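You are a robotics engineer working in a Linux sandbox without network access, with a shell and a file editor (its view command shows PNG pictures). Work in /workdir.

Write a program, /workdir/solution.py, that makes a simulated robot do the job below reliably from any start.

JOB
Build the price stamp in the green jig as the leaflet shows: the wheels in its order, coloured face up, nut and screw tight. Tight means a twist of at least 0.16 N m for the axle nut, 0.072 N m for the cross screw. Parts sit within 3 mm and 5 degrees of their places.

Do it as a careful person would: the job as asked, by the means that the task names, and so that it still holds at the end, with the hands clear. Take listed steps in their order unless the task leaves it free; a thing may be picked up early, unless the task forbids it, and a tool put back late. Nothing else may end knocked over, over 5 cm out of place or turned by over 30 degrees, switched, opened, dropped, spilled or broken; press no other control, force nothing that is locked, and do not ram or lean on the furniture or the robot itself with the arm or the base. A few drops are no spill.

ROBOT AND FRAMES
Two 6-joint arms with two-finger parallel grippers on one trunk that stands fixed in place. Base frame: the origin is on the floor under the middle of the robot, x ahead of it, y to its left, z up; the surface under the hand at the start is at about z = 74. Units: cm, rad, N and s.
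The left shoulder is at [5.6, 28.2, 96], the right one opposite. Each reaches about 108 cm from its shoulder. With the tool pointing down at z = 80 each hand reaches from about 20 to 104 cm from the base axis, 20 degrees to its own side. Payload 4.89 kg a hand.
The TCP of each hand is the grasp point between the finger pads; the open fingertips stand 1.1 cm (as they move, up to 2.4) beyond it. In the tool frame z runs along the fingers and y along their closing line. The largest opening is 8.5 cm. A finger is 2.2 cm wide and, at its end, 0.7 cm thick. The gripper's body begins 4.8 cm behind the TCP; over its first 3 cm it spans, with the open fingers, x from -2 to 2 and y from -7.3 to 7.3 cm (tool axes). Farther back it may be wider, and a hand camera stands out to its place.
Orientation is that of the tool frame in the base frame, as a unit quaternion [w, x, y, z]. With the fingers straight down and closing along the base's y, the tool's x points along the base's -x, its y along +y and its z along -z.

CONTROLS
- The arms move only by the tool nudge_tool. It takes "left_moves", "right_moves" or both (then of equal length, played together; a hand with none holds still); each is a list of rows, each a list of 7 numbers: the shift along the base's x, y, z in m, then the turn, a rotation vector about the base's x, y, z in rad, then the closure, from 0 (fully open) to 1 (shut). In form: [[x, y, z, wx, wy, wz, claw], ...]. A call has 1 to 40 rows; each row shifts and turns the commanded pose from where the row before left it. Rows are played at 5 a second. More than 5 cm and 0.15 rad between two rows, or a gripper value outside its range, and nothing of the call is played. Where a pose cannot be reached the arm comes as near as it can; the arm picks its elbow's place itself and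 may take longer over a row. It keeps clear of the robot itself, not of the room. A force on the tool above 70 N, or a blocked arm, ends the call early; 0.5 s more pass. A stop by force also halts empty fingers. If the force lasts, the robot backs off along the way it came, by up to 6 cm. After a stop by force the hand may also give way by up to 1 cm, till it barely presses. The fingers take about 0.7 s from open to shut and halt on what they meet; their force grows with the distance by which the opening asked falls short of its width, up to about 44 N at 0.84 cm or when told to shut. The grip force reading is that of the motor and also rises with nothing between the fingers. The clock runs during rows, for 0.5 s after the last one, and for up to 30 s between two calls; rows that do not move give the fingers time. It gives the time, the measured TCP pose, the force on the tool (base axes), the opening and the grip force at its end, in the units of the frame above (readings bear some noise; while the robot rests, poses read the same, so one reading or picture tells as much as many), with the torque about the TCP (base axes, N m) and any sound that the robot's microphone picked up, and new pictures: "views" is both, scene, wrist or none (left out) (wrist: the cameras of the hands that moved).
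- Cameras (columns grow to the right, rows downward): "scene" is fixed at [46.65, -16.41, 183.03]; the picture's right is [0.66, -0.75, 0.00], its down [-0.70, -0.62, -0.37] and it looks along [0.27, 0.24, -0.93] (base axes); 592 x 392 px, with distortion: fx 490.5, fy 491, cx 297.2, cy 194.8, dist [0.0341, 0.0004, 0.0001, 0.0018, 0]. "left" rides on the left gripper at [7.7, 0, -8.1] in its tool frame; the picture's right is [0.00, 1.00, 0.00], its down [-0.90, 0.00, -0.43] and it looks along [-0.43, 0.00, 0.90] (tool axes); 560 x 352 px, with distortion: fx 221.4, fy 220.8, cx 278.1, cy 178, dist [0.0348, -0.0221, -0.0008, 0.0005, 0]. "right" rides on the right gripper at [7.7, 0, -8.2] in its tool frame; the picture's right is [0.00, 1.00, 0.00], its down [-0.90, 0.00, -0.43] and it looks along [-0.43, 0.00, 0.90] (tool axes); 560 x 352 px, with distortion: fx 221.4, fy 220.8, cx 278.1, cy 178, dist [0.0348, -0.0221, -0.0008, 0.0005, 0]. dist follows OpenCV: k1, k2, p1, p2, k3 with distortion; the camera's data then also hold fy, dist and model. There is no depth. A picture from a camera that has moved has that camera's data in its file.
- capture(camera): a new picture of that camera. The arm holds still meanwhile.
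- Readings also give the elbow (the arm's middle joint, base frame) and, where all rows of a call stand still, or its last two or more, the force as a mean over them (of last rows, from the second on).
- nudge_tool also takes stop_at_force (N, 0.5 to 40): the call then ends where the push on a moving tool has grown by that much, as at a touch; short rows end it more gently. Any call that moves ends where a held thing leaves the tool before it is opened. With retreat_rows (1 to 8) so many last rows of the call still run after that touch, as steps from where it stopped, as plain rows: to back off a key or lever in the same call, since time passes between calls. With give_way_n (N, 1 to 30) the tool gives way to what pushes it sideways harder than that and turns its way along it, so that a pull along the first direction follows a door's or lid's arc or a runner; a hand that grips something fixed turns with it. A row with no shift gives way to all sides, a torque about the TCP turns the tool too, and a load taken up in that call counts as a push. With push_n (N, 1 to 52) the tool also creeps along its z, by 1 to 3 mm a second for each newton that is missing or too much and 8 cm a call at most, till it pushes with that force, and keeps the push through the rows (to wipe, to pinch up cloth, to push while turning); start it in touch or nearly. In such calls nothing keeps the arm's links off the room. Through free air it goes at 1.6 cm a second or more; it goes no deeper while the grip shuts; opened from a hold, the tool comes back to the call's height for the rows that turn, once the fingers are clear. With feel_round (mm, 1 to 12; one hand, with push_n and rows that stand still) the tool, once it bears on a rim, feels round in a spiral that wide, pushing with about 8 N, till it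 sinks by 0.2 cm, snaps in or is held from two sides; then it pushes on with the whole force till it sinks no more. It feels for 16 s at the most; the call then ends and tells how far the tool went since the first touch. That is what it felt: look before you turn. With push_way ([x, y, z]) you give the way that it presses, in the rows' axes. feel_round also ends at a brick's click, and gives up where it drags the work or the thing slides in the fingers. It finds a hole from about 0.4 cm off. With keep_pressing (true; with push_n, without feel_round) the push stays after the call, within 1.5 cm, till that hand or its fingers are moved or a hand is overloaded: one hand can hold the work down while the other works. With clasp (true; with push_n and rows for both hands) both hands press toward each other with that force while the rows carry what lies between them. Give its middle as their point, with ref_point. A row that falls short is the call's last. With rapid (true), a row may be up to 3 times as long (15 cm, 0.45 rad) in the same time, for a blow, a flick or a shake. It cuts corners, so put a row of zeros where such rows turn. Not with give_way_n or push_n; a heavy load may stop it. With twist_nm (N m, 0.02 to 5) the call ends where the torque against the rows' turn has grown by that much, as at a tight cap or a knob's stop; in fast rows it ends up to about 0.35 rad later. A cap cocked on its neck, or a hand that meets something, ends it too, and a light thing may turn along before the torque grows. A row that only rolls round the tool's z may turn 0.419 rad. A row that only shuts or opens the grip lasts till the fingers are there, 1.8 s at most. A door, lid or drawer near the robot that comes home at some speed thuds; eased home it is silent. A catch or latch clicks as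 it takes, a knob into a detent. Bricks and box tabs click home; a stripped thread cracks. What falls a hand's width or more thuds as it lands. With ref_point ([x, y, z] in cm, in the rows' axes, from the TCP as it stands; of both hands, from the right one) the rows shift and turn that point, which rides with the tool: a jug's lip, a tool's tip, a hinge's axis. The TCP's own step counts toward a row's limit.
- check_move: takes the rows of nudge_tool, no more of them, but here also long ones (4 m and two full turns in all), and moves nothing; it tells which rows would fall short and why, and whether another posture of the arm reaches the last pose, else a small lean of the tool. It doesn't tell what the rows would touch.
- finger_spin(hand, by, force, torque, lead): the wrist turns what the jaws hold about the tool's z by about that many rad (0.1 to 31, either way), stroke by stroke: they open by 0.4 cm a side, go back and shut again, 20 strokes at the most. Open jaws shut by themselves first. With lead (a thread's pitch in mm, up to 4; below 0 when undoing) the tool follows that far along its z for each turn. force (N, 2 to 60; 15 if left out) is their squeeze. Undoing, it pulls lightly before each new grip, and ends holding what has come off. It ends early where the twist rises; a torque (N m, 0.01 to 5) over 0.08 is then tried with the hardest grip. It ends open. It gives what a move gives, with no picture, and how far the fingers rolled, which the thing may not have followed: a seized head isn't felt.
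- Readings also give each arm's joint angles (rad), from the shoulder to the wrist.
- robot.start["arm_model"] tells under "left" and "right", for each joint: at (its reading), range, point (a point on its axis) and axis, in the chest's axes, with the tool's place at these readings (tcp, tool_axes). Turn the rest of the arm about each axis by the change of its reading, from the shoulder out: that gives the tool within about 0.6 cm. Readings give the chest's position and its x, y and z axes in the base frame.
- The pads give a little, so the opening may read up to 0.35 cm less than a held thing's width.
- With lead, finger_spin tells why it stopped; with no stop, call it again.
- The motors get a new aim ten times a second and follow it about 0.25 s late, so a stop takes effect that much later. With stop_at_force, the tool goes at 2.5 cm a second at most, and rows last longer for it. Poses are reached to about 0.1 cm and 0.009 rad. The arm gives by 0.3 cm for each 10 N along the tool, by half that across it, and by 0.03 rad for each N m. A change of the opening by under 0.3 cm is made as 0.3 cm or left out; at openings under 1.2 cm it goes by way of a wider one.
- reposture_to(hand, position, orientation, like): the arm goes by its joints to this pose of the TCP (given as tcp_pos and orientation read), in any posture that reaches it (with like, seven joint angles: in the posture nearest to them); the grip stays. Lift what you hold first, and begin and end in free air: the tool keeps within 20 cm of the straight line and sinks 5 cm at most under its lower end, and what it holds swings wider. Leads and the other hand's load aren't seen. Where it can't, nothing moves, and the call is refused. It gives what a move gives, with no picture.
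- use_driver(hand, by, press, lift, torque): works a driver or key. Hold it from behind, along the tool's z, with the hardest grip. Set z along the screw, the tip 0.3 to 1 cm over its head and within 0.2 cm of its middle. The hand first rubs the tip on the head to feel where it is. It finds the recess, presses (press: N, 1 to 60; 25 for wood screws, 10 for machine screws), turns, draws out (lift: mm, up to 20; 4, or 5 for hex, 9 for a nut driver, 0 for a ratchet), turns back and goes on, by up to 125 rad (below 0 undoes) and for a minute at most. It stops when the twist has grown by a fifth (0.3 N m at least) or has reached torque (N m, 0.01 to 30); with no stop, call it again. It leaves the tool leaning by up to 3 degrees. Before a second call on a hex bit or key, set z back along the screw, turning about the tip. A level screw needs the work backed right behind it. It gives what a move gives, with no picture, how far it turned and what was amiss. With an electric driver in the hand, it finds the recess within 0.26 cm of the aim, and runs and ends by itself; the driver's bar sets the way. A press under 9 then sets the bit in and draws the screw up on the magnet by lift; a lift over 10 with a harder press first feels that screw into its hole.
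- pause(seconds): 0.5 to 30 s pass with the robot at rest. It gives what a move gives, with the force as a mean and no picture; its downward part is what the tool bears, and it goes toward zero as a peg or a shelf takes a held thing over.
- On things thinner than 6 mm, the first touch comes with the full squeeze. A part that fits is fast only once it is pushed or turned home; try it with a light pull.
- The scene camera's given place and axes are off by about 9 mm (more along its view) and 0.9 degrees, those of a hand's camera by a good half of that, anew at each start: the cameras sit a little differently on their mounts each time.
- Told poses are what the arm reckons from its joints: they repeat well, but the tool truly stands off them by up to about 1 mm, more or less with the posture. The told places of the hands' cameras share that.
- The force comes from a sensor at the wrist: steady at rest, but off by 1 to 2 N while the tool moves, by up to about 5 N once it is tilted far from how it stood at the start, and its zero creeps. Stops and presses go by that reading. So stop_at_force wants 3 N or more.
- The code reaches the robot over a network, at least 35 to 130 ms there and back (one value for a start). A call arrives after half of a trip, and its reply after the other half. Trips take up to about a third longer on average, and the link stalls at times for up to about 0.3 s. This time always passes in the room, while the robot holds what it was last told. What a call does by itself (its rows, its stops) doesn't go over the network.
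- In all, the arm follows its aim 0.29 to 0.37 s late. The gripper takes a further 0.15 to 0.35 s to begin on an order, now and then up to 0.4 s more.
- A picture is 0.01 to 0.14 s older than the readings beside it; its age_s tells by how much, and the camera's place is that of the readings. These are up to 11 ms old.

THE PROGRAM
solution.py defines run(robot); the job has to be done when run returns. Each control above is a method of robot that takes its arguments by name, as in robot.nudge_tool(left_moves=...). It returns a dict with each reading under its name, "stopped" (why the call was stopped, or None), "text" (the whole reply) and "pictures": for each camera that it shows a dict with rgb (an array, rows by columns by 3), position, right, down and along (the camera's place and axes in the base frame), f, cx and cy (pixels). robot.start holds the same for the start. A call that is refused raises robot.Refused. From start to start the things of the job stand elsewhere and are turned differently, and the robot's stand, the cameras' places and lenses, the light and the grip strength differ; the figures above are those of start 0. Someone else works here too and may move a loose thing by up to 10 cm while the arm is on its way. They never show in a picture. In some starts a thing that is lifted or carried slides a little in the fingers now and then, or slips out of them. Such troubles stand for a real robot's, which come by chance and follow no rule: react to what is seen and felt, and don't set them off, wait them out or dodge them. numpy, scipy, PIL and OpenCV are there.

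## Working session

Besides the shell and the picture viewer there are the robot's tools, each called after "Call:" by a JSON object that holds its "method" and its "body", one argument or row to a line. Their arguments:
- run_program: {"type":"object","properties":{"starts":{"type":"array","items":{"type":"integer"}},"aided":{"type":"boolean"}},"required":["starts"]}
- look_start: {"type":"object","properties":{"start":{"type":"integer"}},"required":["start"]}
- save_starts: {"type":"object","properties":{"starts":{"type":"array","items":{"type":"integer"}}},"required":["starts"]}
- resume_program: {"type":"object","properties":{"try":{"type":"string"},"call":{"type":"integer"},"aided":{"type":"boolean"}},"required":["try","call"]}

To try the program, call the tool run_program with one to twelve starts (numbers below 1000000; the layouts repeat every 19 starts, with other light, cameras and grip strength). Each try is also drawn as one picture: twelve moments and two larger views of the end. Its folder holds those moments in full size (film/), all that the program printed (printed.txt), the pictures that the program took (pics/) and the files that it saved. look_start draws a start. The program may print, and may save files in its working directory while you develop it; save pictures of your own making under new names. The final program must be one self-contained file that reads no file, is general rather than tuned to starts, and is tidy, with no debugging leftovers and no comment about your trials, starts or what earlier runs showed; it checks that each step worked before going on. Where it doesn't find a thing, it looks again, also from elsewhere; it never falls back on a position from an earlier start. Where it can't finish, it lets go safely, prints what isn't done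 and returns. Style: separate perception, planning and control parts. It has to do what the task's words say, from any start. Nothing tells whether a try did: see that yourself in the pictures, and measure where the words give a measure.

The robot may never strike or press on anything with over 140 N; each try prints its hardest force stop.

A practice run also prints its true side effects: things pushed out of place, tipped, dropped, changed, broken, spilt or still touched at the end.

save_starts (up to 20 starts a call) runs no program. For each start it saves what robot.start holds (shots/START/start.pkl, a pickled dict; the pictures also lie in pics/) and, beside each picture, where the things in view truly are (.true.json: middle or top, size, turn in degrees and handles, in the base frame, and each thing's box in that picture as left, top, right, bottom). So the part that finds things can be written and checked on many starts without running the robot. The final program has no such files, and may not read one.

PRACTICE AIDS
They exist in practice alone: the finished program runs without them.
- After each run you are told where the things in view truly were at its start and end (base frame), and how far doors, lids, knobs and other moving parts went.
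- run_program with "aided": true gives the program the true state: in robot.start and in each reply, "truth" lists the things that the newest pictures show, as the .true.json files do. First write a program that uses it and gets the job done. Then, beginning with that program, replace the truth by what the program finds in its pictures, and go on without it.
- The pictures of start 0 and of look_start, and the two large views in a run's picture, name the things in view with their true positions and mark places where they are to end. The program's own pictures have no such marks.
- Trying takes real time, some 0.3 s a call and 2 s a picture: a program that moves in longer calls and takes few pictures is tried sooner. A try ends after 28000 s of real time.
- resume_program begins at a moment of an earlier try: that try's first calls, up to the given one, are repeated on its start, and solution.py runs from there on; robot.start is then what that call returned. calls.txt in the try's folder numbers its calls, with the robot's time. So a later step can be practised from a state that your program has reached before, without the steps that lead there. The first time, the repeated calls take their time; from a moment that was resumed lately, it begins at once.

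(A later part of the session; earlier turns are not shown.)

```bash
cd /workdir; cat dev/p7_planning.py dev/p8_arm.py
```

```text
# ======================================================================================
# Planning: keeping clear of things
# ======================================================================================

CRUISE = TABLE + 11.0
MARGIN = 1.0
FULL_OPENING, PALM = 8.51, 4.8


class Setback(Exception):
    """A step did not work out, but may be tried again."""


class Slip(Setback):
    """The load has left the fingers."""


class Impasse(Exception):
    """The job can't be finished."""


@functools.lru_cache(maxsize=256)
def hand_bulk(opening):
    """The hand with its body and the housing of its camera."""
    return Shape([*hand_shape(opening).solids, prism(rectangle(-2, 2, -3.8, 3.8), -7.8, -PALM),
                  prism(rectangle(-5.8, 10.3, -2.6, 2.6), -13, -7.4)])


class Rig:
    """An arm as it is to move: its links, its hand at some opening, and its load in the tool frame."""

    def __init__(self, arm, opening, load=None):
        self.arm, self.linkage, self.load = arm, arm.linkage, load
        self.shape = hand_bulk(round(opening, 1))
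        self.hull = np.vstack([self.shape.corners, self.shape.points[::15], *([load.points[::5]] if load else [])])

    def spheres(self, tool):
        """Centres and radii that cover it all, or None out of reach."""
        links = self.linkage.posture(tool)
        return links and (np.vstack([links[0], apply(tool, self.hull)]), np.append(links[1], np.zeros(len(self.hull))))

    def raised(self, tool, level=CRUISE):
        return shifted(tool, EZ * max(0.0, level - apply(tool, self.hull)[:, 2].min()))

    def leeway(self, tool, points, with_load=False):
        """How far the hand stays from the points as it comes straight down to the pose."""
        gaps = [9.0]
        points = points[np.linalg.norm(points - tool[:3, 3], axis=1) < 17]
        for height in (0, 1.5, 3, 5, 8) if len(points) else ():
            local = apply(inverse(shifted(tool, EZ * height)), points)
            gaps.append(-self.shape.depth(local).max())
            if with_load:
                gaps.append(-self.load.shape.depth(apply(inverse(self.load.frame), local)).max())
        return min(gaps)


class Room:
    """What stands in the arms' way. All but walls, leaflet and arms stays under the cruising height."""

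    def __init__(self):
        self.jig, self.walls, self.easels = None, [], []
        self.parked = {}
        self.stamp = []
        self.strays = {}

    def bodies(self, but=None):
        return [body for body in (self.jig, *self.stamp, *self.strays.values()) if body and body is not but]

    def points(self, but=None):
        return np.vstack([np.zeros((0, 3)), *(body.points[::2] for body in self.bodies(but))])

    def blockers(self, but=None):
        return self.easels + self.bodies(but)

    @contextlib.contextmanager
    def including(self, part):
        """Counts the part in with the stamp for the time being."""
        self.stamp.append(part)
        try:
            yield
        finally:
            self.stamp.remove(part)

    def holds(self, point):
        """Whether a point lies in the work area round the jig."""
        x, y, _ = apply(inverse(self.jig.frame), point)
        return -70 < x < 70 and -42 < y < 45 and all(point @ normal < offset for normal, offset in self.walls)

    def clearance(self, rig, tool):
        """How far all of the rig stays from the walls, the leaflet and the other arm, which is parked."""
        spheres = rig.spheres(tool)
        if not spheres:
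            return -math.inf
        centres, radii = spheres
        gaps = [offset - centres @ normal for normal, offset in self.walls]
        gaps += [-easel.shape.depth(apply(inverse(easel.frame), centres)) for easel in self.easels]
        gaps += [(cdist(centres, others) - sizes).min(1) - 2
                 for arm, (others, sizes) in self.parked.items() if arm is not rig.arm]
        return min((float((gap - radii).min()) for gap in gaps), default=math.inf)

    def admits(self, rig, tool):
        return min(self.clearance(rig, tool), self.clearance(rig, rig.raised(tool))) > MARGIN

    def route(self, rig, start, goal):
        """Waypoints: up to the cruising height, across, drawing back where need be, and down."""
        least = min(MARGIN, self.clearance(rig, start) - 0.3, self.clearance(rig, goal) - 0.3)
        for extra, back, on in sorted(itertools.product((0, 3, 8), (0, 8, 16, 26), (0, 8, 16, 26)), key=sum):
            first, last = rig.raised(start, CRUISE + extra), rig.raised(goal, CRUISE + extra)
            across = [first, shifted(first, -EX * back), shifted(last, -EX * on), last]
            legs = [rig.linkage.between(a, b, 3.0, 0.2) for a, b in itertools.pairwise([start, *across, goal])]
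            if (all(rig.raised(tool)[2, 3] < tool[2, 3] + 0.7 for leg in legs[1:-1] for tool in leg)
                    and all(self.clearance(rig, tool) >= max(least, -1) for leg in legs for tool in leg[:-1])):
                return [*across, goal]
        raise Setback("the arm has no clear way")


# ======================================================================================
# Planning: where to look from
# ======================================================================================

def viewpoint(room, arm, target, heading, distance, tilt=0.0, level=TABLE + 4):
    """A clear pose in which the camera aims at the target, leaning as far as the reach demands; or None."""
    rig, camera = Rig(arm, FULL_OPENING), arm.mount.true
    across = rot(EZ * arm.linkage.bearing(pose(target, DOWN)))[:, 1]
    for lean, extra in itertools.product((0, 12, 24, 36), (0, 5)):
        axes = rot(across * -rad(lean)) @ tool_axes(heading, tilt)
        tool = rig.raised(pose(target - axes @ apply(camera, EZ * (distance + extra)), axes), level)
        eye = apply(tool, camera[:3, 3])
        if (room.admits(rig, tool) and rig.leeway(tool, room.points()) > 1.5
                and not any(easel.hides(eye, np.array([target]), 0.5)[0] for easel in room.easels)):
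            return tool
    return None


def close_viewpoints(room, arm, target, distance, first, blockers):
    """Two poses that show the target from well apart, or None; first is the heading that is tried first."""
    tools, sights = [], []
    for turn in (0, 70, -70, 35, -35, 105, -105, 140, -140):
        tool = viewpoint(room, arm, target, first + rad(turn), distance)
        if tool is None:
            continue
        eye = apply(tool, arm.mount.true[:3, 3])
        apart = all(unit(eye - target) @ sight < math.cos(rad(19)) for sight in sights)
        if apart and not any(body.hides(eye, np.array([target]), 0.6)[0] for body in blockers):
            tools.append(tool)
            sights.append(unit(eye - target))
        if len(tools) == 2:
            return tools
    return None


# ======================================================================================
# Planning: the steps of the job, and how to hold each part
# ======================================================================================

NUT_TWIST, SCREW_TWIST = 0.22, 0.11


@dataclass
class Pinch:
    """A way to hold a part: where the fingertips go in its frame, and the tool's headings there.
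    At a thin part they sink on past that point, unless the floor stops them."""
    point: tuple
    width: float
    opening: float
    headings: tuple = tuple(range(0, 360, 15))
    sink: float = 0.0

    def tool(self, heading, tilt):
        """The tool's pose in the part's frame. A tilted hand holds with the lower corners of its pads."""
        axes = tool_axes(heading, tilt)
        along = min(0.85, 2 * abs(tilt))
        tips = self.point - axes[:, 0] * math.copysign(along, tilt) + EZ * (1.1 - along) * abs(math.sin(tilt))
        return pose(tips - axes[:, 2] * fingertip(self.width), axes)


BY_AXLE = Pinch((0, 0, 5.8), 0.8, 3.0)
BY_BLOCK = Pinch((0, 0, 3.6), 2.6, 4.5, (0, 180))
BY_BLOCK_ENDS = Pinch((0, 0, 4.5), 3.2, 5.0, (90, 270))
BY_WHEEL = Pinch((0, 0, 0.15), 3.95, 5.1)
BY_SPACER = Pinch((0, 0, 0.04), 2.55, 3.6, sink=0.35)
BY_COVER = Pinch((2.3, 0, 0.04), 3.0, 4.2, (0, 180), 0.15)
BY_NUT = Pinch((0, 0, 0.3), 2.78, 3.9)
BY_SHANK = Pinch((-1.0, 0, 0), 0.4, 1.5, (180,), 0.35)
BY_HEAD = Pinch((0.69, 0, 0), 0.87, 1.8, (0, 180), 0.35)
BY_LENGTH = Pinch((0, 0, 0), 1.81, 2.9, (90, 270), 0.35)
BY_HEAD_FROM_ABOVE = Pinch((0, 0, 0.94), 0.87, 1.8)
BY_HEAD_END_ON = Pinch((0, 0, SHANK - 0.1), 0.87, 1.8)
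BY_NECK = Pinch((-0.35, 0, 0.45), 2.95, 4.3, (180,))
BY_HANDLE = Pinch((2.6, 0, 0.6), 3.5, 4.8, (0, 180))
BY_HANDLE_END_ON = Pinch((0, 0, 6.2), 3.25, 4.7)
BY_KNOB = Pinch((6.3, 0, 2.3), 2.7, 4.4, (0, 180))


@dataclass
class Thread:
    """How the fingers screw a part down: the hold, its way (cm), the lead (mm) and the twist (N m)."""
    pinch: Pinch
    travel: float
    lead: float
    twist: float


@dataclass
class Step:
    """A part and its seat. Positions are in the frame of the axle plate as it lies in the jig."""
    kind: Kind
    pinches: tuple
    seat: tuple
    ledges: tuple
    aside: tuple
    heading: float = None
    thread: Thread = None
    end_on: Pinch = None

    @property
    def on_axle(self):
        return self.seat[0] == 0 and self.seat[2] > 0

    @property
    def let_go_under(self):
        """The height over its seat from which the part finds its own way down."""
        if self.kind is AXLE_PLATE:
            return 0.5
        return max(0.2, self.ledges[0] - 1) if self.on_axle else 0.2

    def goal(self, plate, held):
        """The tool's pose with the part in its seat; a round part is turned to suit the hand."""
        seat = plate @ pose(self.seat)
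        if self.heading is not None:
            turn = yaw_of(plate) + self.heading - split_axes((seat @ inverse(held))[:3, :3])[0]
            seat = seat @ level_pose((0, 0, 0), turn)
        return seat @ inverse(held)

    def hover(self, plate, goal):
        """The pose in which one picture shows both the part and where it goes."""
        return shifted(goal, plate[:3, :3] @ self.aside + EZ * (self.ledges[0] + 0.6))


def assembly_steps(wheel_order):
    """The leaflet's steps. Ledges are the heights over a seat at which a part may catch on its way down."""
    def on_axle(kind, pinch, height, aside=(3, 0, 0), heading=0.0, thread=None):
        ledges = tuple(top - height for top in (AXLE, AXLE - 1.85) if top > height + 0.3)
        return Step(kind, (pinch,), (0, 0, height), ledges, aside, heading, thread)

    steps = [Step(AXLE_PLATE, (BY_AXLE,), (0, 0, 0), (0.35,), (0, 0, 1.8)),
             Step(HANDLE_BLOCK, (BY_BLOCK, BY_BLOCK_ENDS), (BLOCK_X, 0, PLATE), (0.82,), (0, 0, 2.0))]
    height = PLATE
    for tint in wheel_order:
        steps += [on_axle(WHEELS[tint], BY_WHEEL, height), on_axle(SPACER_RING, BY_SPACER, height + WHEEL)]
        height += WHEEL + SPACER
    return steps[:-1] + [
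        on_axle(COVER_PLATE, BY_COVER, COVER_SEAT, (0, -3.5, 0.2), None),
        on_axle(AXLE_NUT, BY_NUT, AXLE - 0.68, (0, 3, 0), math.pi / 2, Thread(BY_NUT, 0.8, 1.25, NUT_TWIST)),
        Step(CROSS_SCREW, (BY_SHANK, BY_HEAD, BY_LENGTH), (BLOCK_X, 0, COVER_SEAT + COVER - 0.82), (0.82, 0.49),
             (0, 1.5, 0), math.pi / 2, Thread(BY_HEAD_FROM_ABOVE, SHANK - 0.82, 0.01, 0.05), BY_HEAD_END_ON),
        Step(SCREWDRIVER, (BY_NECK, BY_HANDLE), (BLOCK_X, 0, COVER_SEAT + COVER + SCREW - SHANK + 0.6), (0.0,),
             (0, 1.5, 0), math.pi / 2, None, BY_HANDLE_END_ON)]


@dataclass
class Grasp:
    """An arm's pose at a part. A direct one serves to fit the part; others only to lay it down elsewhere."""
    arm: object
    pinch: Pinch
    tool: np.ndarray
    direct: bool


def serves(room, step, plate, rig, pinch):
    """Whether the rig can fit its load as it holds it."""
    if pinch is not step.pinches[0]:
        return False
    if step.end_on:
        return rig.arm.hand == "right" and lean_of(rig.load.frame @ pose(rotation=DOWN)) < 0.01
    goal = step.goal(plate, rig.load.frame)
    hover = step.hover(plate, goal)
    return (lean_of(goal @ pose(rotation=DOWN)) < rad(19 if step.kind is HANDLE_BLOCK else 5)
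            and all(room.admits(rig, tool) and rig.linkage.spare(tool) > 1.5 for tool in (goal, hover)))


def plan_grasp(room, arms, step, plate, part, clutter):
    """The best grasp: clear of things, upright, and fit for the step if there is such a one."""
    points = np.vstack([room.points(part), clutter])
    options = []
    for arm, pinch in itertools.product(arms, step.pinches):
        for heading, tilt in itertools.product(pinch.headings, (0, 10, -10, 18, -18, 27, -27, 36, -36)):
            tool = part.frame @ pinch.tool(rad(heading), rad(tilt))
            if arm.linkage.spare(tool) > 1.2 and lean_of(tool @ pose(rotation=DOWN)) < rad(40):
                held = inverse(tool) @ part.frame
                direct = abs(tilt) < 19 and serves(room, step, plate, Rig(arm, pinch.width, Body(part.shape, held)), pinch)
                cost = (2.5 * (not direct) + abs(tilt) / 25 + 0.15 * abs(arm.linkage.roll(tool))
                        + 0.4 * (arm is not arms[0]) + (step.kind is AXLE_PLATE) * (1 - math.sin(rad(heading))))
                options.append((cost, Grasp(arm, pinch, tool, direct)))
    best, least = None, 14.0
    for cost, grasp in sorted(options, key=lambda option: option[0]):
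        rig = Rig(grasp.arm, grasp.pinch.opening)
        if cost < least and room.admits(rig, grasp.tool):
            leeway = rig.leeway(grasp.tool, points)
            cost += 1.2 * max(0.0, 1.2 - leeway) + 10 * max(0.0, 0.3 - leeway)
            if cost < least:
                best, least = grasp, cost
    if best is None:
        raise Setback(f"the {step.kind.name} lies where no hand can take it")
    return best


def plan_laying(room, rig, kind, clutter):
    """The tool's pose with its load at rest on a free spot in front of the jig."""
    points = np.vstack([room.points(), clutter])
    tree, options = cKDTree(points[:, :2]), []
    turns = (-90, -120, -150) if kind.upright else (0, 30, -30)
    for x, y, turn in itertools.product(range(-12, 20, 2), range(-13, -30, -2), range(-180, 180, 30)):
        place = room.jig.frame @ level_pose((x, y, 0), rad(turn)) @ kind.at_rest
        tool = place @ inverse(rig.load.frame)
        free = tree.query(apply(place, rig.load.shape.corners[::6])[:, :2])[0].min()
        cost = (max(0.0, 5 - free) + math.hypot(x - 5, y + 16) / 20 + 0.7 * (turn not in turns)
                + 0.1 * abs(rig.linkage.roll(tool)))
        options.append((cost, tool))
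    for _, tool in sorted(options, key=lambda option: option[0]):
        if room.admits(rig, tool) and rig.leeway(tool, points, with_load=True) > 1:
            return tool
    raise Setback(f"there is no free spot for the {kind.name}")


def plan_nesting(goal, held):
    """The axle plate's way into its close pocket: round end first, drawn against the wall there, then levelled."""
    seat = goal @ held
    return [seat @ pose((x - 1.5, 0, z), rot(EY * -rad(tilt))) @ pose((1.5, 0, 0)) @ inverse(held)
            for x, z, tilt in ((0.9, 1.0, 15), (0.9, 0, 15), (-0.2, 0, 15), (-0.12, -0.03, 2), (-0.03, -0.06, 0))]


def plan_offering(room):
    """The right hand's pose as it offers a thing, thick end first, to the left."""
    axes = tool_axes(rad(-90), rad(-45))
    return pose(apply(room.jig.frame, (12, -19, 13)) - axes[:, 2] * fingertip(0.5), axes)


def plan_taking(upright, pinch):
    """The left hand's pose as it holds a thing end on; upright is the pose of its standing model."""
    along = -upright[:3, 2]
    back = unit(-EX + along * along[0])
    return pose(apply(upright, pinch.point) - along * fingertip(pinch.width),
                np.column_stack([back, np.cross(along, back), along]))


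# ======================================================================================
# Control: one arm
# ======================================================================================

class Arm:
    def __init__(self, robot, hand):
        self.robot, self.hand, self.reply = robot, hand, robot.start
        chest = pose(robot.start["chest position"], np.transpose(robot.start["chest axes"]))
        self.linkage = Linkage(robot.start["arm_model"][hand], chest)
        self.mount = Mount(self.tool, robot.start["pictures"][hand])
        self.side = 1 if hand == "left" else -1
        self.closure = 0.0
        self.load, self.load_width, self.lost_at = None, 0.0, None

    def reading(self, name):
        return np.array(self.reply[f"{self.hand}_{name}"], float)

    @property
    def tool(self):
        w, x, y, z = self.reading("orientation")
        return pose(self.reading("tcp_pos"), Rotation.from_quat([x, y, z, w]).as_matrix())

    @property
    def opening(self):
        return float(self.reading("opening"))

    @property
    def rig(self):
        return Rig(self, self.opening, self.load)

    def play(self, steps, **options):
        """Plays steps of [shift in cm, turn]; tells whether they were stopped."""
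        rows = [[*(float(v) / 100 for v in step[:3]), *map(float, step[3:]), self.closure] for step in steps]
        for first in range(0, len(rows), 40):
            self.reply = self.robot.nudge_tool(**{f"{self.hand}_moves": rows[first:first + 40]}, **options)
            if self.load and self.opening < 0.8 * self.load_width - 0.1:
                self.load, self.lost_at = None, self.tool[:3, 3]
                raise Slip("it slipped out of the fingers")
            if self.reply["stopped"]:
                return True
        return False

    def feel(self, *goals, stride=0.4, turn=0.12, **options):
        """Goes straight from goal to goal; tells whether it was stopped."""
        way = [self.tool]
        for goal in goals:
            if norm(offset_between(way[-1], goal)) > 1e-4:
                way += self.linkage.between(way[-1], goal, stride, turn)
        steps = [[*(b[:3, 3] - a[:3, 3]), *rotvec(b[:3, :3] @ a[:3, :3].T)] for a, b in itertools.pairwise(way)]
        return self.play(steps + [np.zeros(6)], **options)

    def move(self, *goals, stride=4.0, **options):
        """Goes through free air."""
        if self.feel(*goals, stride=stride, **options) or norm((self.tool - goals[-1])[:3, 3]) > 1.0:
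            raise Setback(f"the {self.hand} arm was held up on its way")

    def settle(self, goal, tolerance=0.025):
        """Goes to a goal close by and works off the error that the joints' friction leaves."""
        for _ in range(4):
            self.feel(goal, stride=1.0)
            if norm((self.tool - goal)[:2, 3]) < tolerance:
                break

    def lower(self, bottom, wary):
        """Goes straight down till it touches, slowly round the wary heights; tells whether it touched."""
        height, steps = self.tool[2, 3], []
        while height > bottom + 0.01:
            slow = any(-0.25 < height - level < 0.7 for level in wary)
            steps.append(min(0.1 if slow else 0.35, height - bottom))
            height -= steps[-1]
        return self.play([[0, 0, -step, 0, 0, 0] for step in [*steps, 0]], stop_at_force=4)

    def lift(self, height, stride=1.0):
        self.feel(shifted(self.tool, EZ * height), stride=stride)

    def grip(self, opening):
        self.load = None
        closure = float(np.clip(1 - opening / FULL_OPENING, 0, 1))
        if closure != self.closure:
            self.closure = closure
            self.play(np.zeros((3, 6)))

    def take(self, pinch, shape, frame):
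        """Shuts the fingers on a part at that pose and checks its width."""
        self.grip(0)
        if abs(self.opening - pinch.width) > 0.12 + 0.06 * pinch.width:
            self.grip(max(pinch.opening, self.opening + 0.8))
            raise Setback("the fingers did not shut on the part as planned")
        held = inverse(self.tool) @ frame
        self.load, self.load_width = Body(shape, shifted(held, -EY * apply(held, pinch.point)[1])), self.opening

    def release(self):
        self.grip(self.opening + 0.9)

    def spin(self, lead, twist):
        """Turns what lies between the fingers for a while; tells whether it came up to the twist."""
        self.load = None
        self.reply = self.robot.finger_spin(hand=self.hand, by=16.0, force=20, torque=twist, lead=lead)
        self.closure = 1 - self.opening / FULL_OPENING
        return "rose to the torque" in (self.reply["stopped"] or "")

    def drive(self, twist):
        """Works the screwdriver that it holds over a screw; tells whether it came up to the twist."""
        self.reply = self.robot.use_driver(hand=self.hand, by=40.0, press=10, lift=4, torque=twist)
        return "twist" in (self.reply["stopped"] or "")

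    def look(self):
        picture = self.robot.capture(camera=self.hand)["pictures"][self.hand]
        return View(picture, self.mount, self.reading("tcp_pos"), self.opening)


class Pilot:
    """Moves one arm at a time through the room, with the other one parked."""

    def __init__(self, arms, room):
        self.arms, self.room, self.busy = arms, room, set(arms)
        self.rests = {arm: pose((42, 33 * arm.side, 102), DOWN) for arm in arms}
        room.parked = {arm: Rig(arm, FULL_OPENING).spheres(self.rests[arm]) for arm in arms}

    def nearest_first(self, point):
        return sorted(self.arms, key=lambda arm: norm(arm.linkage.base - point) - 10 * (arm in self.busy))

    def park(self, arm):
        if arm in self.busy:
            arm.move(*self.room.route(arm.rig, arm.tool, self.rests[arm]))
            self.busy.remove(arm)

    def travel(self, arm, goal):
        for other in self.arms:
            if other is not arm:
                self.park(other)
        self.busy.add(arm)
        *across, last = self.room.route(arm.rig, arm.tool, goal)
        if across[-1][2, 3] < last[2, 3] + 1.5:
            arm.move(*across, last)
        else:
            arm.move(*across)
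            arm.move(last, stride=0.5, stop_at_force=8)

    def view_from(self, arm, tool):
        if arm.opening < FULL_OPENING - 0.5:
            arm.move(arm.rig.raised(arm.tool), stride=2.0)
            arm.grip(FULL_OPENING)
        self.travel(arm, tool)
        return arm.look()
```

```bash
cd /workdir; cat dev/p5z_parts.py dev/p3_models.py
```

```text
# ======================================================================================
# Perception: the loose parts
# ======================================================================================

class Kind:
    """A kind of part: its model, how it may lie, and how it shows in pictures."""
    floors = (0.0, TRAY_FLOOR)
    at_rest, anchor = np.eye(4), np.zeros(3)
    spread = (0.5, 0.5, 0.5, 0, 0, 0.2)
    reach, distance, least_support = 0.8, 22.0, 0.55
    measures = (shift_scores,)
    upright = None  # for a thing that lies but is used standing: its standing model, in its lying frame

    def __init__(self, name, shape):
        self.name, self.shape = name, shape

    def sightings(self, view, blockers):
        """Scored rough poses of the anchor of what might be such a part."""
        raise NotImplementedError

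    def seed(self, frame):
        return level_pose((*apply(frame, self.anchor)[:2], TABLE + self.floors[0]), yaw_of(frame))

    def rests(self, seed):
        """The poses worth trying for a rough one."""
        return [stepped(seed, [0, 0, 0, 0, 0, turn]) for turn in (-0.1, 0, 0.1)]

    def likeness(self, views, frame, blockers):
        """How well the colours suit the part, from 0 to 1."""
        return 1.0

    def refit(self, views, frame, blockers, spread=None):
        body = fit(views, self.shape, frame, spread or self.spread, blockers=blockers)
        body.support *= self.likeness(views, body.frame, blockers)
        return body

    def examine(self, views, seed, blockers):
        """The part's best fit near a rough pose; its support tells whether it is there."""
        shifts = shift_grid(self.reach, self.reach / 4, np.array(self.floors) - self.floors[0])
        guesses = best_guesses(views, self.shape, self.rests(seed), shifts, 2, blockers, measures=self.measures)
        return max((self.refit(views, guess, blockers) for guess in guesses), key=lambda body: body.support)

    def grounded(self, views, frame, blockers):
        """The fit with the part on the nearest of its floors, unless it clearly lies on something else."""
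        gap = min((TABLE + floor - frame[2, 3] for floor in self.floors), key=abs)
        if abs(gap) > 0.3:
            return self.refit(views, frame, blockers)
        return self.refit(views, shifted(frame, EZ * gap), blockers, (0.5, 0.5, 0, 0, 0, 0.2))


def colours_at(views, points, blockers):
    """The colours that the views show at the points, and how bright these are for their pictures."""
    found = [sample(view.rgb, view.project(points))[in_sight(view, points, blockers)] for view in views]
    return np.vstack(found), np.concatenate([rgb.max(1) / view.brightness for rgb, view in zip(found, views)])


def all_but_jig(blockers):
    """Coloured parts can be made out even where they lie on the jig."""
    return [body for body in blockers if body.shape is not JIG_SHAPE]


def mean_or_zero(values):
    return float(np.mean(values)) if len(values) else 0.0


class Plate(Kind):
    """A bare metal part, known by its outline alone."""
    least_support = 0.68

    def __init__(self, name, shape, floors):
        super().__init__(name, shape)
        self.floors = floors

    def sightings(self, view, blockers):
        plan = Plan(view, TABLE + self.floors[0] + PLATE, 0.28, blockers)
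        return [(score, shifted(frame, -EZ * PLATE))
                for score, frame in plan.outlines(self.shape, PLATE, 0.2, np.radians(np.arange(0, 360, 7.5)))]


class Disc(Kind):
    """A round part with a face of one colour."""

    def __init__(self, name, shape, tint, radius):
        super().__init__(name, shape)
        self.tint, self.radius, self.height = tint, radius, shape.corners[:, 2].max()

    def match(self, rgb, brightness):
        return tinted(rgb, self.tint) * (np.clip(5 * (brightness - 0.7), 0, 1) if self.tint == "red" else 1)

    def sightings(self, view, blockers):
        plan = Plan(view, TABLE + self.floors[0] + self.height, 0.2, all_but_jig(blockers))
        match = self.match(plan.rgb, plan.rgb.max(2) / view.brightness)
        seen = plan.patches(match, lambda x, y: np.hypot(x, y) - self.radius, self.radius, 0.3)
        return [(score, shifted(frame, -EZ * self.height)) for score, frame in seen]

    def rests(self, seed):
        return [stepped(seed, [0, 0, 0, 0, 0, turn]) for turn in (0, 0.2, 0.4)]

    def face_and_ground(self, views, frame, blockers):
        """The colours on a ring on the face, and on one round the part."""
        return [colours_at(views, apply(frame, at_height(circle(radius), z)), blockers)
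                for radius, z in ((self.radius / 2 + 0.25, self.height), (self.radius + 0.8, self.height / 2))]

    def likeness(self, views, frame, blockers):
        face, ground = (mean_or_zero(self.match(*colours)) for colours in self.face_and_ground(views, frame, blockers))
        return float(np.clip(1.4 * (face - ground), 0, 1))


class Spacer(Disc):
    """A white ring, brighter than all round it."""
    floors = (PEG_TOP, TRAY_FLOOR, 0.0)

    def match(self, rgb, brightness):
        return np.clip(4 * (brightness - 1.05), 0, 1) * (to_hsv(rgb)[1] < 0.2)

    def likeness(self, views, frame, blockers):
        shares = []
        for view in views:
            face, ground = self.face_and_ground([view], frame, blockers)
            if len(face[1]) and len(ground[1]):
                darker = np.mean(ground[1] < 0.92 * np.median(face[1]))
                shares.append(min(1.0, 1.3 * np.mean(self.match(*face))) * min(1.0, 1.1 * darker) ** 2)
        return mean_or_zero(shares)


class HandleBlock(Kind):
    """The block rests on its edge and its knob, or flat where something props the knob."""
    at_rest = pose((0, 0, 0.49), rot(EY * rad(17.7)))
    spread = (0.5, 0.5, 0.5, 0.05, 0.15, 0.15)
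    floors = (0.0,)
    reach, anchor = 1.2, np.array([5.6, 0, 3.08])

    @staticmethod
    def match(rgb, brightness):
        return tinted(rgb, "maroon") * np.clip(5 * (1.25 - brightness), 0, 1)

    def sightings(self, view, blockers):
        plan = Plan(view, TABLE + 2.0, 0.3, all_but_jig(blockers))
        match = self.match(plan.rgb, plan.rgb.max(2) / view.brightness)
        return plan.patches(match, lambda x, y: 1.3 * (np.hypot(x / 2.2, y / 1.3) - 1), 3.0, 0.35,
                            np.radians(np.arange(0, 180, 15)))

    def rests(self, seed):
        frames = []
        for turn, lean in itertools.product(range(0, 360, 12), (6, 17)):
            axes = seed[:3, :3] @ rot(EZ * rad(turn)) @ rot(EY * rad(lean))
            frames.append(pose((*(seed[:3, 3] - axes @ self.anchor)[:2], TABLE + 1.6 * math.sin(rad(lean))), axes))
        return frames

    def likeness(self, views, frame, blockers):
        knob = apply(frame, shift_grid(0.6, 0.3) + self.anchor + (0.6, 0, 0))
        return min(1.0, 1.5 * mean_or_zero(self.match(*colours_at(views, knob, blockers))))

    def grounded(self, views, frame, blockers):
        return self.refit(views, frame, blockers)


class Screw(Kind):
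    """The screw lies on its head's rim and its tip, a small grey speck on a plain ground."""
    reach, distance, least_support = 0.6, 17.5, 0.45
    measures = (shift_scores, detail_scores)
    upright = Body(SCREW_SHAPE, SCREW_AT_REST)

    def sightings(self, view, blockers):
        plan = Plan(view, TABLE + 0.55, 0.12, blockers)
        smooth = cv2.GaussianBlur(plan.rgb, (0, 0), 1.0)
        shade = np.log(smooth.mean(2) + 10)
        rods = [np.uint8((abs(y) < 0.07) & (abs(x) < 1.6))
                for x, y in (plan.cells(1.6, yaw) for yaw in np.radians(np.arange(0, 180, 15)))]
        # Whatever a rod longer than the screw fits into is ground, rim or tool.
        floor = np.max([cv2.morphologyEx(shade, cv2.MORPH_OPEN, rod) for rod in rods], 0)
        ceiling = np.min([cv2.morphologyEx(shade, cv2.MORPH_CLOSE, rod) for rod in rods], 0)
        match = np.where(coloured(smooth, 2), 0, np.minimum(ceiling - floor, 0.3))
        near_colour = cv2.GaussianBlur(np.float32(coloured(smooth, 2)), (0, 0), 4)
        seen = plan.patches(match * (1 - near_colour) ** 4, lambda x, y: np.hypot(x, y) - 0.8, 0.8, 0.03)
        return [(score, shifted(frame, -EZ * 0.55)) for score, frame in seen]

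    def rests(self, seed):
        return [level_pose((*seed[:2, 3], TABLE), turn) for turn in np.radians(np.arange(0, 360, 15))]

    def likeness(self, views, frame, blockers):
        """Bare steel, with nothing but plain ground or wood close round it."""
        around = apply(frame, at_height(circle(1.0) * (1.45, 1.0), 0.33))
        along = apply(frame @ SCREW_AT_REST, np.outer(np.linspace(0.2, SCREW - 0.1, 9), EZ))
        shares = []
        for view in views:
            (rgb, ring), (steel, body) = (colours_at([view], points, blockers) for points in (around, along))
            ring = ring[to_hsv(rgb)[1] < 0.22] if len(ring) else ring
            if len(ring) > 8 and len(body):
                ground = np.median(ring)
                plain = np.mean(abs(np.log(ring / ground)) < 0.22)
                stands_out = min(1.0, np.mean(abs(body - ground)) / ground / 0.1)
                shares.append(plain ** 3 * stands_out * np.mean((to_hsv(steel)[1] < 0.2) & (body > 0.35 * ground)))
        return min(1.0, 1.15 * mean_or_zero(shares))

    def refit(self, views, frame, blockers, spread=None):
        """Its edges are too faint to pull on, so the best pose close by is searched for."""
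        turns = [stepped(frame, [0, 0, 0, 0, 0, turn]) for turn in (-0.14, -0.07, 0, 0.07, 0.14)]
        frame = best_guesses(views, self.shape, turns, shift_grid(0.16, 0.04), 1, blockers, measures=self.measures)[0]
        body = fit(views, self.shape, frame, (0,) * 6, blockers=blockers, reaches=(1.5,))
        covered = np.mean([detail_scores(view, self.shape, frame, np.zeros((1, 3)), blockers) for view in views])
        body.support = (body.support + covered) / 2 * self.likeness(views, frame, blockers)
        return body


class Screwdriver(Kind):
    """A stubby driver whose black handle has a red neck and a red end."""
    spread = (0.5, 0.5, 0.3, 0, 0.03, 0.15)
    reach, distance, least_support = 1.2, 24.0, 0.5
    anchor = np.array([2.0, 0, 1.6])
    upright = Body(DRIVER_SHAPE, DRIVER_AT_REST)

    def sightings(self, view, blockers):
        plan = Plan(view, TABLE + 2.4, 0.3, all_but_jig(blockers))
        red, black = tinted(plan.rgb, "red"), np.clip(4 - 5 * plan.rgb.max(2) / view.brightness, 0, 1)
        both = np.minimum(*(cv2.blur(np.float32(match), (21, 21)) for match in (red, black * (1 - red)))) > 0.04
        return plan.patches(np.maximum(red, black) * both, lambda x, y: np.maximum(abs(x) - 2.4, abs(y) - 1.6), 3.0, 0.35,
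                            np.radians(np.arange(0, 180, 15)))

    def rests(self, seed):
        return [level_pose((*seed[:2, 3], TABLE), yaw_of(seed) + turn) @ pose((-self.anchor[0], 0, 0))
                for turn in np.radians(np.arange(0, 360, 12))]

    def likeness(self, views, frame, blockers):
        (neck, _), (_, grip) = (colours_at(views, apply(frame, shift_grid(0.3, 0.15) + (x, 0, z)), blockers)
                                for x, z in ((0.0, 2.65), (2.2, 3.3)))
        return min(1.0, 1.5 * mean_or_zero(tinted(neck, "red")), 1.5 * mean_or_zero(grip < 0.8)) if len(neck) else 0.0


AXLE_PLATE = Plate("axle plate", AXLE_SHAPE, (0.0, TRAY_FLOOR))
HANDLE_BLOCK = HandleBlock("handle block", BLOCK_SHAPE)
WHEELS = {tint: Disc(f"{tint} wheel", WHEEL_SHAPE, tint, 1.73) for tint in WHEEL_TINTS}
SPACER_RING = Spacer("spacer", SPACER_SHAPE, None, 1.3)
COVER_PLATE = Plate("cover plate", COVER_SHAPE, (PEG_TOP, TRAY_FLOOR, 0.0))
AXLE_NUT = Disc("axle nut", NUT_SHAPE, "brass", 1.4)
CROSS_SCREW = Screw("cross screw", LYING_SCREW_SHAPE)
SCREWDRIVER = Screwdriver("screwdriver", LYING_DRIVER_SHAPE)


def confirmed(sightings):
    """The sightings, each with the scores of the best others at its place added."""
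    scores = np.array([score for score, _ in sightings])
    places = np.array([frame[:2, 3] for _, frame in sightings])
    return [(score + np.sort(scores[np.linalg.norm(places - frame[:2, 3], axis=1) < 0.9])[-4:].sum(), frame)
            for score, frame in sightings]


def candidates(kind, views, blockers, within, count=12):
    """Fits at the places within the work area where the views suggest such a part, the likeliest first."""
    seen = [(score, frame) for view in views for score, frame in kind.sightings(view, blockers) if within(frame[:3, 3])]
    bodies = []
    for seed in strongest(confirmed(seen), count):
        showing = [view for view in views if in_sight(view, seed[None, :3, 3], blockers)[0]]
        nearest = sorted(showing, key=lambda view: norm(view.eye - seed[:3, 3]))[:3]
        if nearest:
            bodies.append(kind.examine(nearest, seed, blockers))
    return sorted(bodies, key=lambda body: -body.support)


def refit_held(view, load):
    """The held part's pose in the tool frame; it may have slid or swung between the pads."""
    if load.shape in (SCREW_SHAPE, LYING_SCREW_SHAPE):
        slides = np.array([(x, y, 0) for x in np.arange(-0.6, 0.62, 0.04) for y in np.arange(-0.12, 0.14, 0.04)])
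        guess = best_guesses([view], load.shape, [view.tool @ load.frame], slides @ view.tool[:3, :3].T)[0]
        return fit([view], load.shape, inverse(view.tool) @ guess, (0.05, 0.05, 0, 0, 0, 0), held=True, reaches=(1.5,) * 3)
    steady = fit([view], load.shape, load.frame, (0.2, 0.2, 0.01, 0.01, 0.01, 0.03), held=True)
    if steady.support > 0.58:
        return steady
    pads = pose((0, 0, fingertip(view.opening) - 0.4))
    swung = [view.tool @ stepped(pads, [0, 0, 0, 0, angle, 0]) @ inverse(pads) @ load.frame
             for angle in np.radians(np.arange(-24, 25, 6))]
    slides = np.array([(x, 0, z) for x in np.arange(-0.9, 1, 0.15) for z in np.arange(-0.3, 1.3, 0.15)])
    guesses = best_guesses([view], load.shape, swung, slides @ view.tool[:3, :3].T, 2)
    free = max((fit([view], load.shape, inverse(view.tool) @ guess, (0.2, 0.2, 0.2, 0.08, 0.08, 0.05), held=True)
                for guess in guesses), key=lambda body: body.support)
    between_pads = free.points[:, 2].min() < fingertip(view.opening) - 0.1
    return free if between_pads and free.support > steady.support + 0.1 else steady


def refit_placed(views, part, rise, blockers):
    """The pose of a part that was let go; it may have caught up to that far above its place, and lean."""
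    spread = (0.2, 0.2, 0.2, 0.03, 0.03, 0.1)
    placed = fit(views, part.shape, part.frame, spread, blockers=blockers)
    if placed.support > 0.8:
        return placed
    frames = [stepped(part.frame, [0, 0, 0, x, y, 0]) for x in (-0.12, -0.06, 0, 0.06, 0.12) for y in (-0.06, 0, 0.06)]
    guesses = best_guesses(views, part.shape, frames, shift_grid(0.4, 0.2, np.arange(0, rise + 0.3, 0.2)), 3, blockers)
    caught = max((fit(views, part.shape, guess, spread, blockers=blockers) for guess in guesses),
                 key=lambda body: body.support)
    return caught if caught.support > placed.support + 0.05 else placed


def clutter_points(near_views, far_views, middle, blockers, reach=7.5, pitch=0.3):
    """Points over the table that look coloured or black in all near views and in most far ones."""
    points = shift_grid(reach, pitch, np.arange(0.6, 4.1, 1.3 * pitch)) + (*middle[:2], TABLE)
    hits, misses = np.zeros((2, len(points)))
    for view, weight in [*((view, 9) for view in near_views), *((view, 1) for view in far_views)]:
        if "solid" not in view.cache:
            _, saturation, value = to_hsv(cv2.GaussianBlur(view.rgb, (0, 0), 0.7))
            solid = (saturation * value / (value + 6) > 0.23) | (value < 0.33 * view.brightness)
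            view.cache["solid"] = np.float32(solid)
        shown = in_sight(view, view.eye + 3 * (points - view.eye), blockers)
        solid = sample(view.cache["solid"], view.project(points)) > 0.3
        hits, misses = hits + (shown & solid), misses + weight * (shown & ~solid)
        points, hits, misses = (values[misses < 3] for values in (points, hits, misses))
        if not len(points):
            break
    return points[(hits >= 2) & (hits > 3 * misses)]


# ======================================================================================
# Perception: the things' models. Origins lie at the bottom, on the axis of the axle where
# a part has one, and x runs from the axle toward the handle.
# ======================================================================================

TABLE = 74.0
TRAY_FLOOR, PEG_TOP = 0.5, 1.3
JIG_TOP = 0.95
PLATE = 0.38
AXLE = 8.5
BLOCK_X, BLOCK = 4.3, 6.15
WHEEL, SPACER, COVER, NUT = 0.9, 0.4, 0.38, 1.4
COVER_SEAT = 6.6
SCREW, SHANK = 1.78, 1.42
PAN_HEAD = [(SHANK, 0.45), (SHANK + 0.2, 0.45), (SHANK + 0.31, 0.39), (SCREW, 0.28)]
SCREW_AT_REST = pose((0, 0, 0.33), rot(EY * rad(80))) @ pose((0, 0, -SCREW / 2))
DRIVER_SHAFT = [(0, 0.05), (0.43, 0.26), (4.27, 0.26)]
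DRIVER_HANDLE = [(4.27, 1.16), (4.5, 1.42), (5.37, 1.32), (6.32, 1.67), (7.83, 1.75), (8.55, 1.78), (9.07, 1.38), (9.38, 0.77)]
DRIVER_AT_REST = pose((0, 0, 1.23), rot(EY * rad(84.5))) @ pose((0, 0, -4.75))
ALONG_X = np.array([[0.0, 1, 0], [0, 0, 1], [1, 0, 0]]).T
SHEET = pose((0, 0, 0.45), rot(EX * rad(60)))
WHEEL_ICONS = [(11.0, 26.3), (19.1, 26.3), (-13.2, 17.45), (-5.1, 17.45), (2.95, 17.45)]
KNOB = [(1.6, 0.9), (2.4, 0.68), (3.4, 0.56), (4.6, 0.93), (5.8, 1.36), (6.8, 1.35), (7.6, 1.11), (7.9, 0.6)]

JIG_SHAPE = Shape(
    [prism(rectangle(-4, 14, -4.2, 4.2), 0, JIG_TOP), prism(rectangle(9.35, 10.27, -1.18, 1.18), JIG_TOP, 2.95)],
    [marking(rectangle(-2.45, 7.06, -2.45, 2.45), 1.18), marking(tongue(1.595, 6.2), 1.18)]
    + [marking(circle(0.39, x, y, 12), 0.93) for x in (-3.17, 13.24) for y in (-3.32, 3.32)])
AXLE_SHAPE = Shape(
    [prism(tongue(1.5, 6.1), 0, PLATE), *turned([(PLATE, 0.4), (AXLE - 0.2, 0.4), (AXLE, 0.3)])]
    + [prism(circle(0.25, x, 0, 12), PLATE, 1.2) for x in (3.5, 5.1)])
BLOCK_SHAPE = Shape(
    [prism(rectangle(-1.6, 1.6, -1.3, 1.3), 0, BLOCK), *turned(KNOB, pose((0, 0, 3.08), ALONG_X))],
    [marking(circle(0.24, sides=12), BLOCK)])
WHEEL_SHAPE = Shape([prism(circle(2.06, sides=10) @ rot(EZ * math.pi / 2)[:2, :2], 0, WHEEL)],
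                    [marking(circle(1.73), WHEEL), marking(circle(0.46), WHEEL)])
SPACER_SHAPE = Shape([prism(circle(1.3, sides=36), 0, SPACER)], [marking(circle(0.45), SPACER)])
COVER_SHAPE = Shape([prism(tongue(1.5, 6.1), 0, COVER)],
                    [marking(circle(0.44), COVER), marking(circle(0.29, BLOCK_X, 0, 16), COVER)])
NUT_SHAPE = Shape([prism(circle(1.37, sides=36), 0.4, NUT), prism(circle(0.7), 0, 0.4, rims=(False, False))],
                  [marking(circle(0.45), NUT)])
SCREW_SHAPE, LYING_SCREW_SHAPE = (
    Shape(turned([(0, 0.2), (SHANK, 0.2)], frame, spacing=0.08) + turned(PAN_HEAD, frame, spacing=0.08, rims=(0,)),
          [marking(circle(0.27), SCREW, 0.08, frame)]) for frame in (np.eye(4), SCREW_AT_REST))
DRIVER_SHAPE, LYING_DRIVER_SHAPE = (
    Shape(turned(DRIVER_SHAFT, frame, spacing=0.1) + turned(DRIVER_HANDLE, frame, rounded_square(2.5) * (0.95, 1), rims=(2, 5)))
    for frame in (np.eye(4), DRIVER_AT_REST))
LEAFLET_SHAPE = Shape([Solid(*(apply(SHEET, at_height(rectangle(-21, 21, 0, 30), z)) for z in (-0.05, 0)), spacing=0.6)])
EASEL_SHAPE = Shape([Solid(at_height(rectangle(-21, 21, 0, 19.5), 0), at_height(rectangle(-21, 21, 14.9, 15.2), 26.5),
                           spacing=2)])


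def fingertip(opening):
    """How far the fingertips stand beyond the TCP; the fingers swing on links."""
    return math.sqrt(5.75 ** 2 - (opening / 2 - 0.57) ** 2) - 3.33


@functools.lru_cache(maxsize=256)
def hand_shape(opening):
    """The pads, links and palm in the tool frame."""
    half, tip = opening / 2, fingertip(opening)
    solids = [prism(rectangle(-3.1, 3.1, -3.8, 3.8), -14, -6.4)]
    for side in (-1, 1):
        def ring(width, inner, outer, z):
            return at_height(rectangle(-width, width, *sorted((side * inner, side * outer))), z)
        solids += [Solid(ring(1.1, half, half + 0.75, tip - 3.75), ring(1.1, half, half + 0.7, tip)),
                   Solid(ring(0.75, half + 0.5, half + 1.6, tip - 4.4), ring(0.75, half + 0.5, half + 1.2, tip - 0.5)),
                   Solid(ring(1.95, 0.7, 7.0, -8.0), ring(1.95, half + 0.1, half + 3.0, tip - 4.4))]
    return Shape(solids)
```

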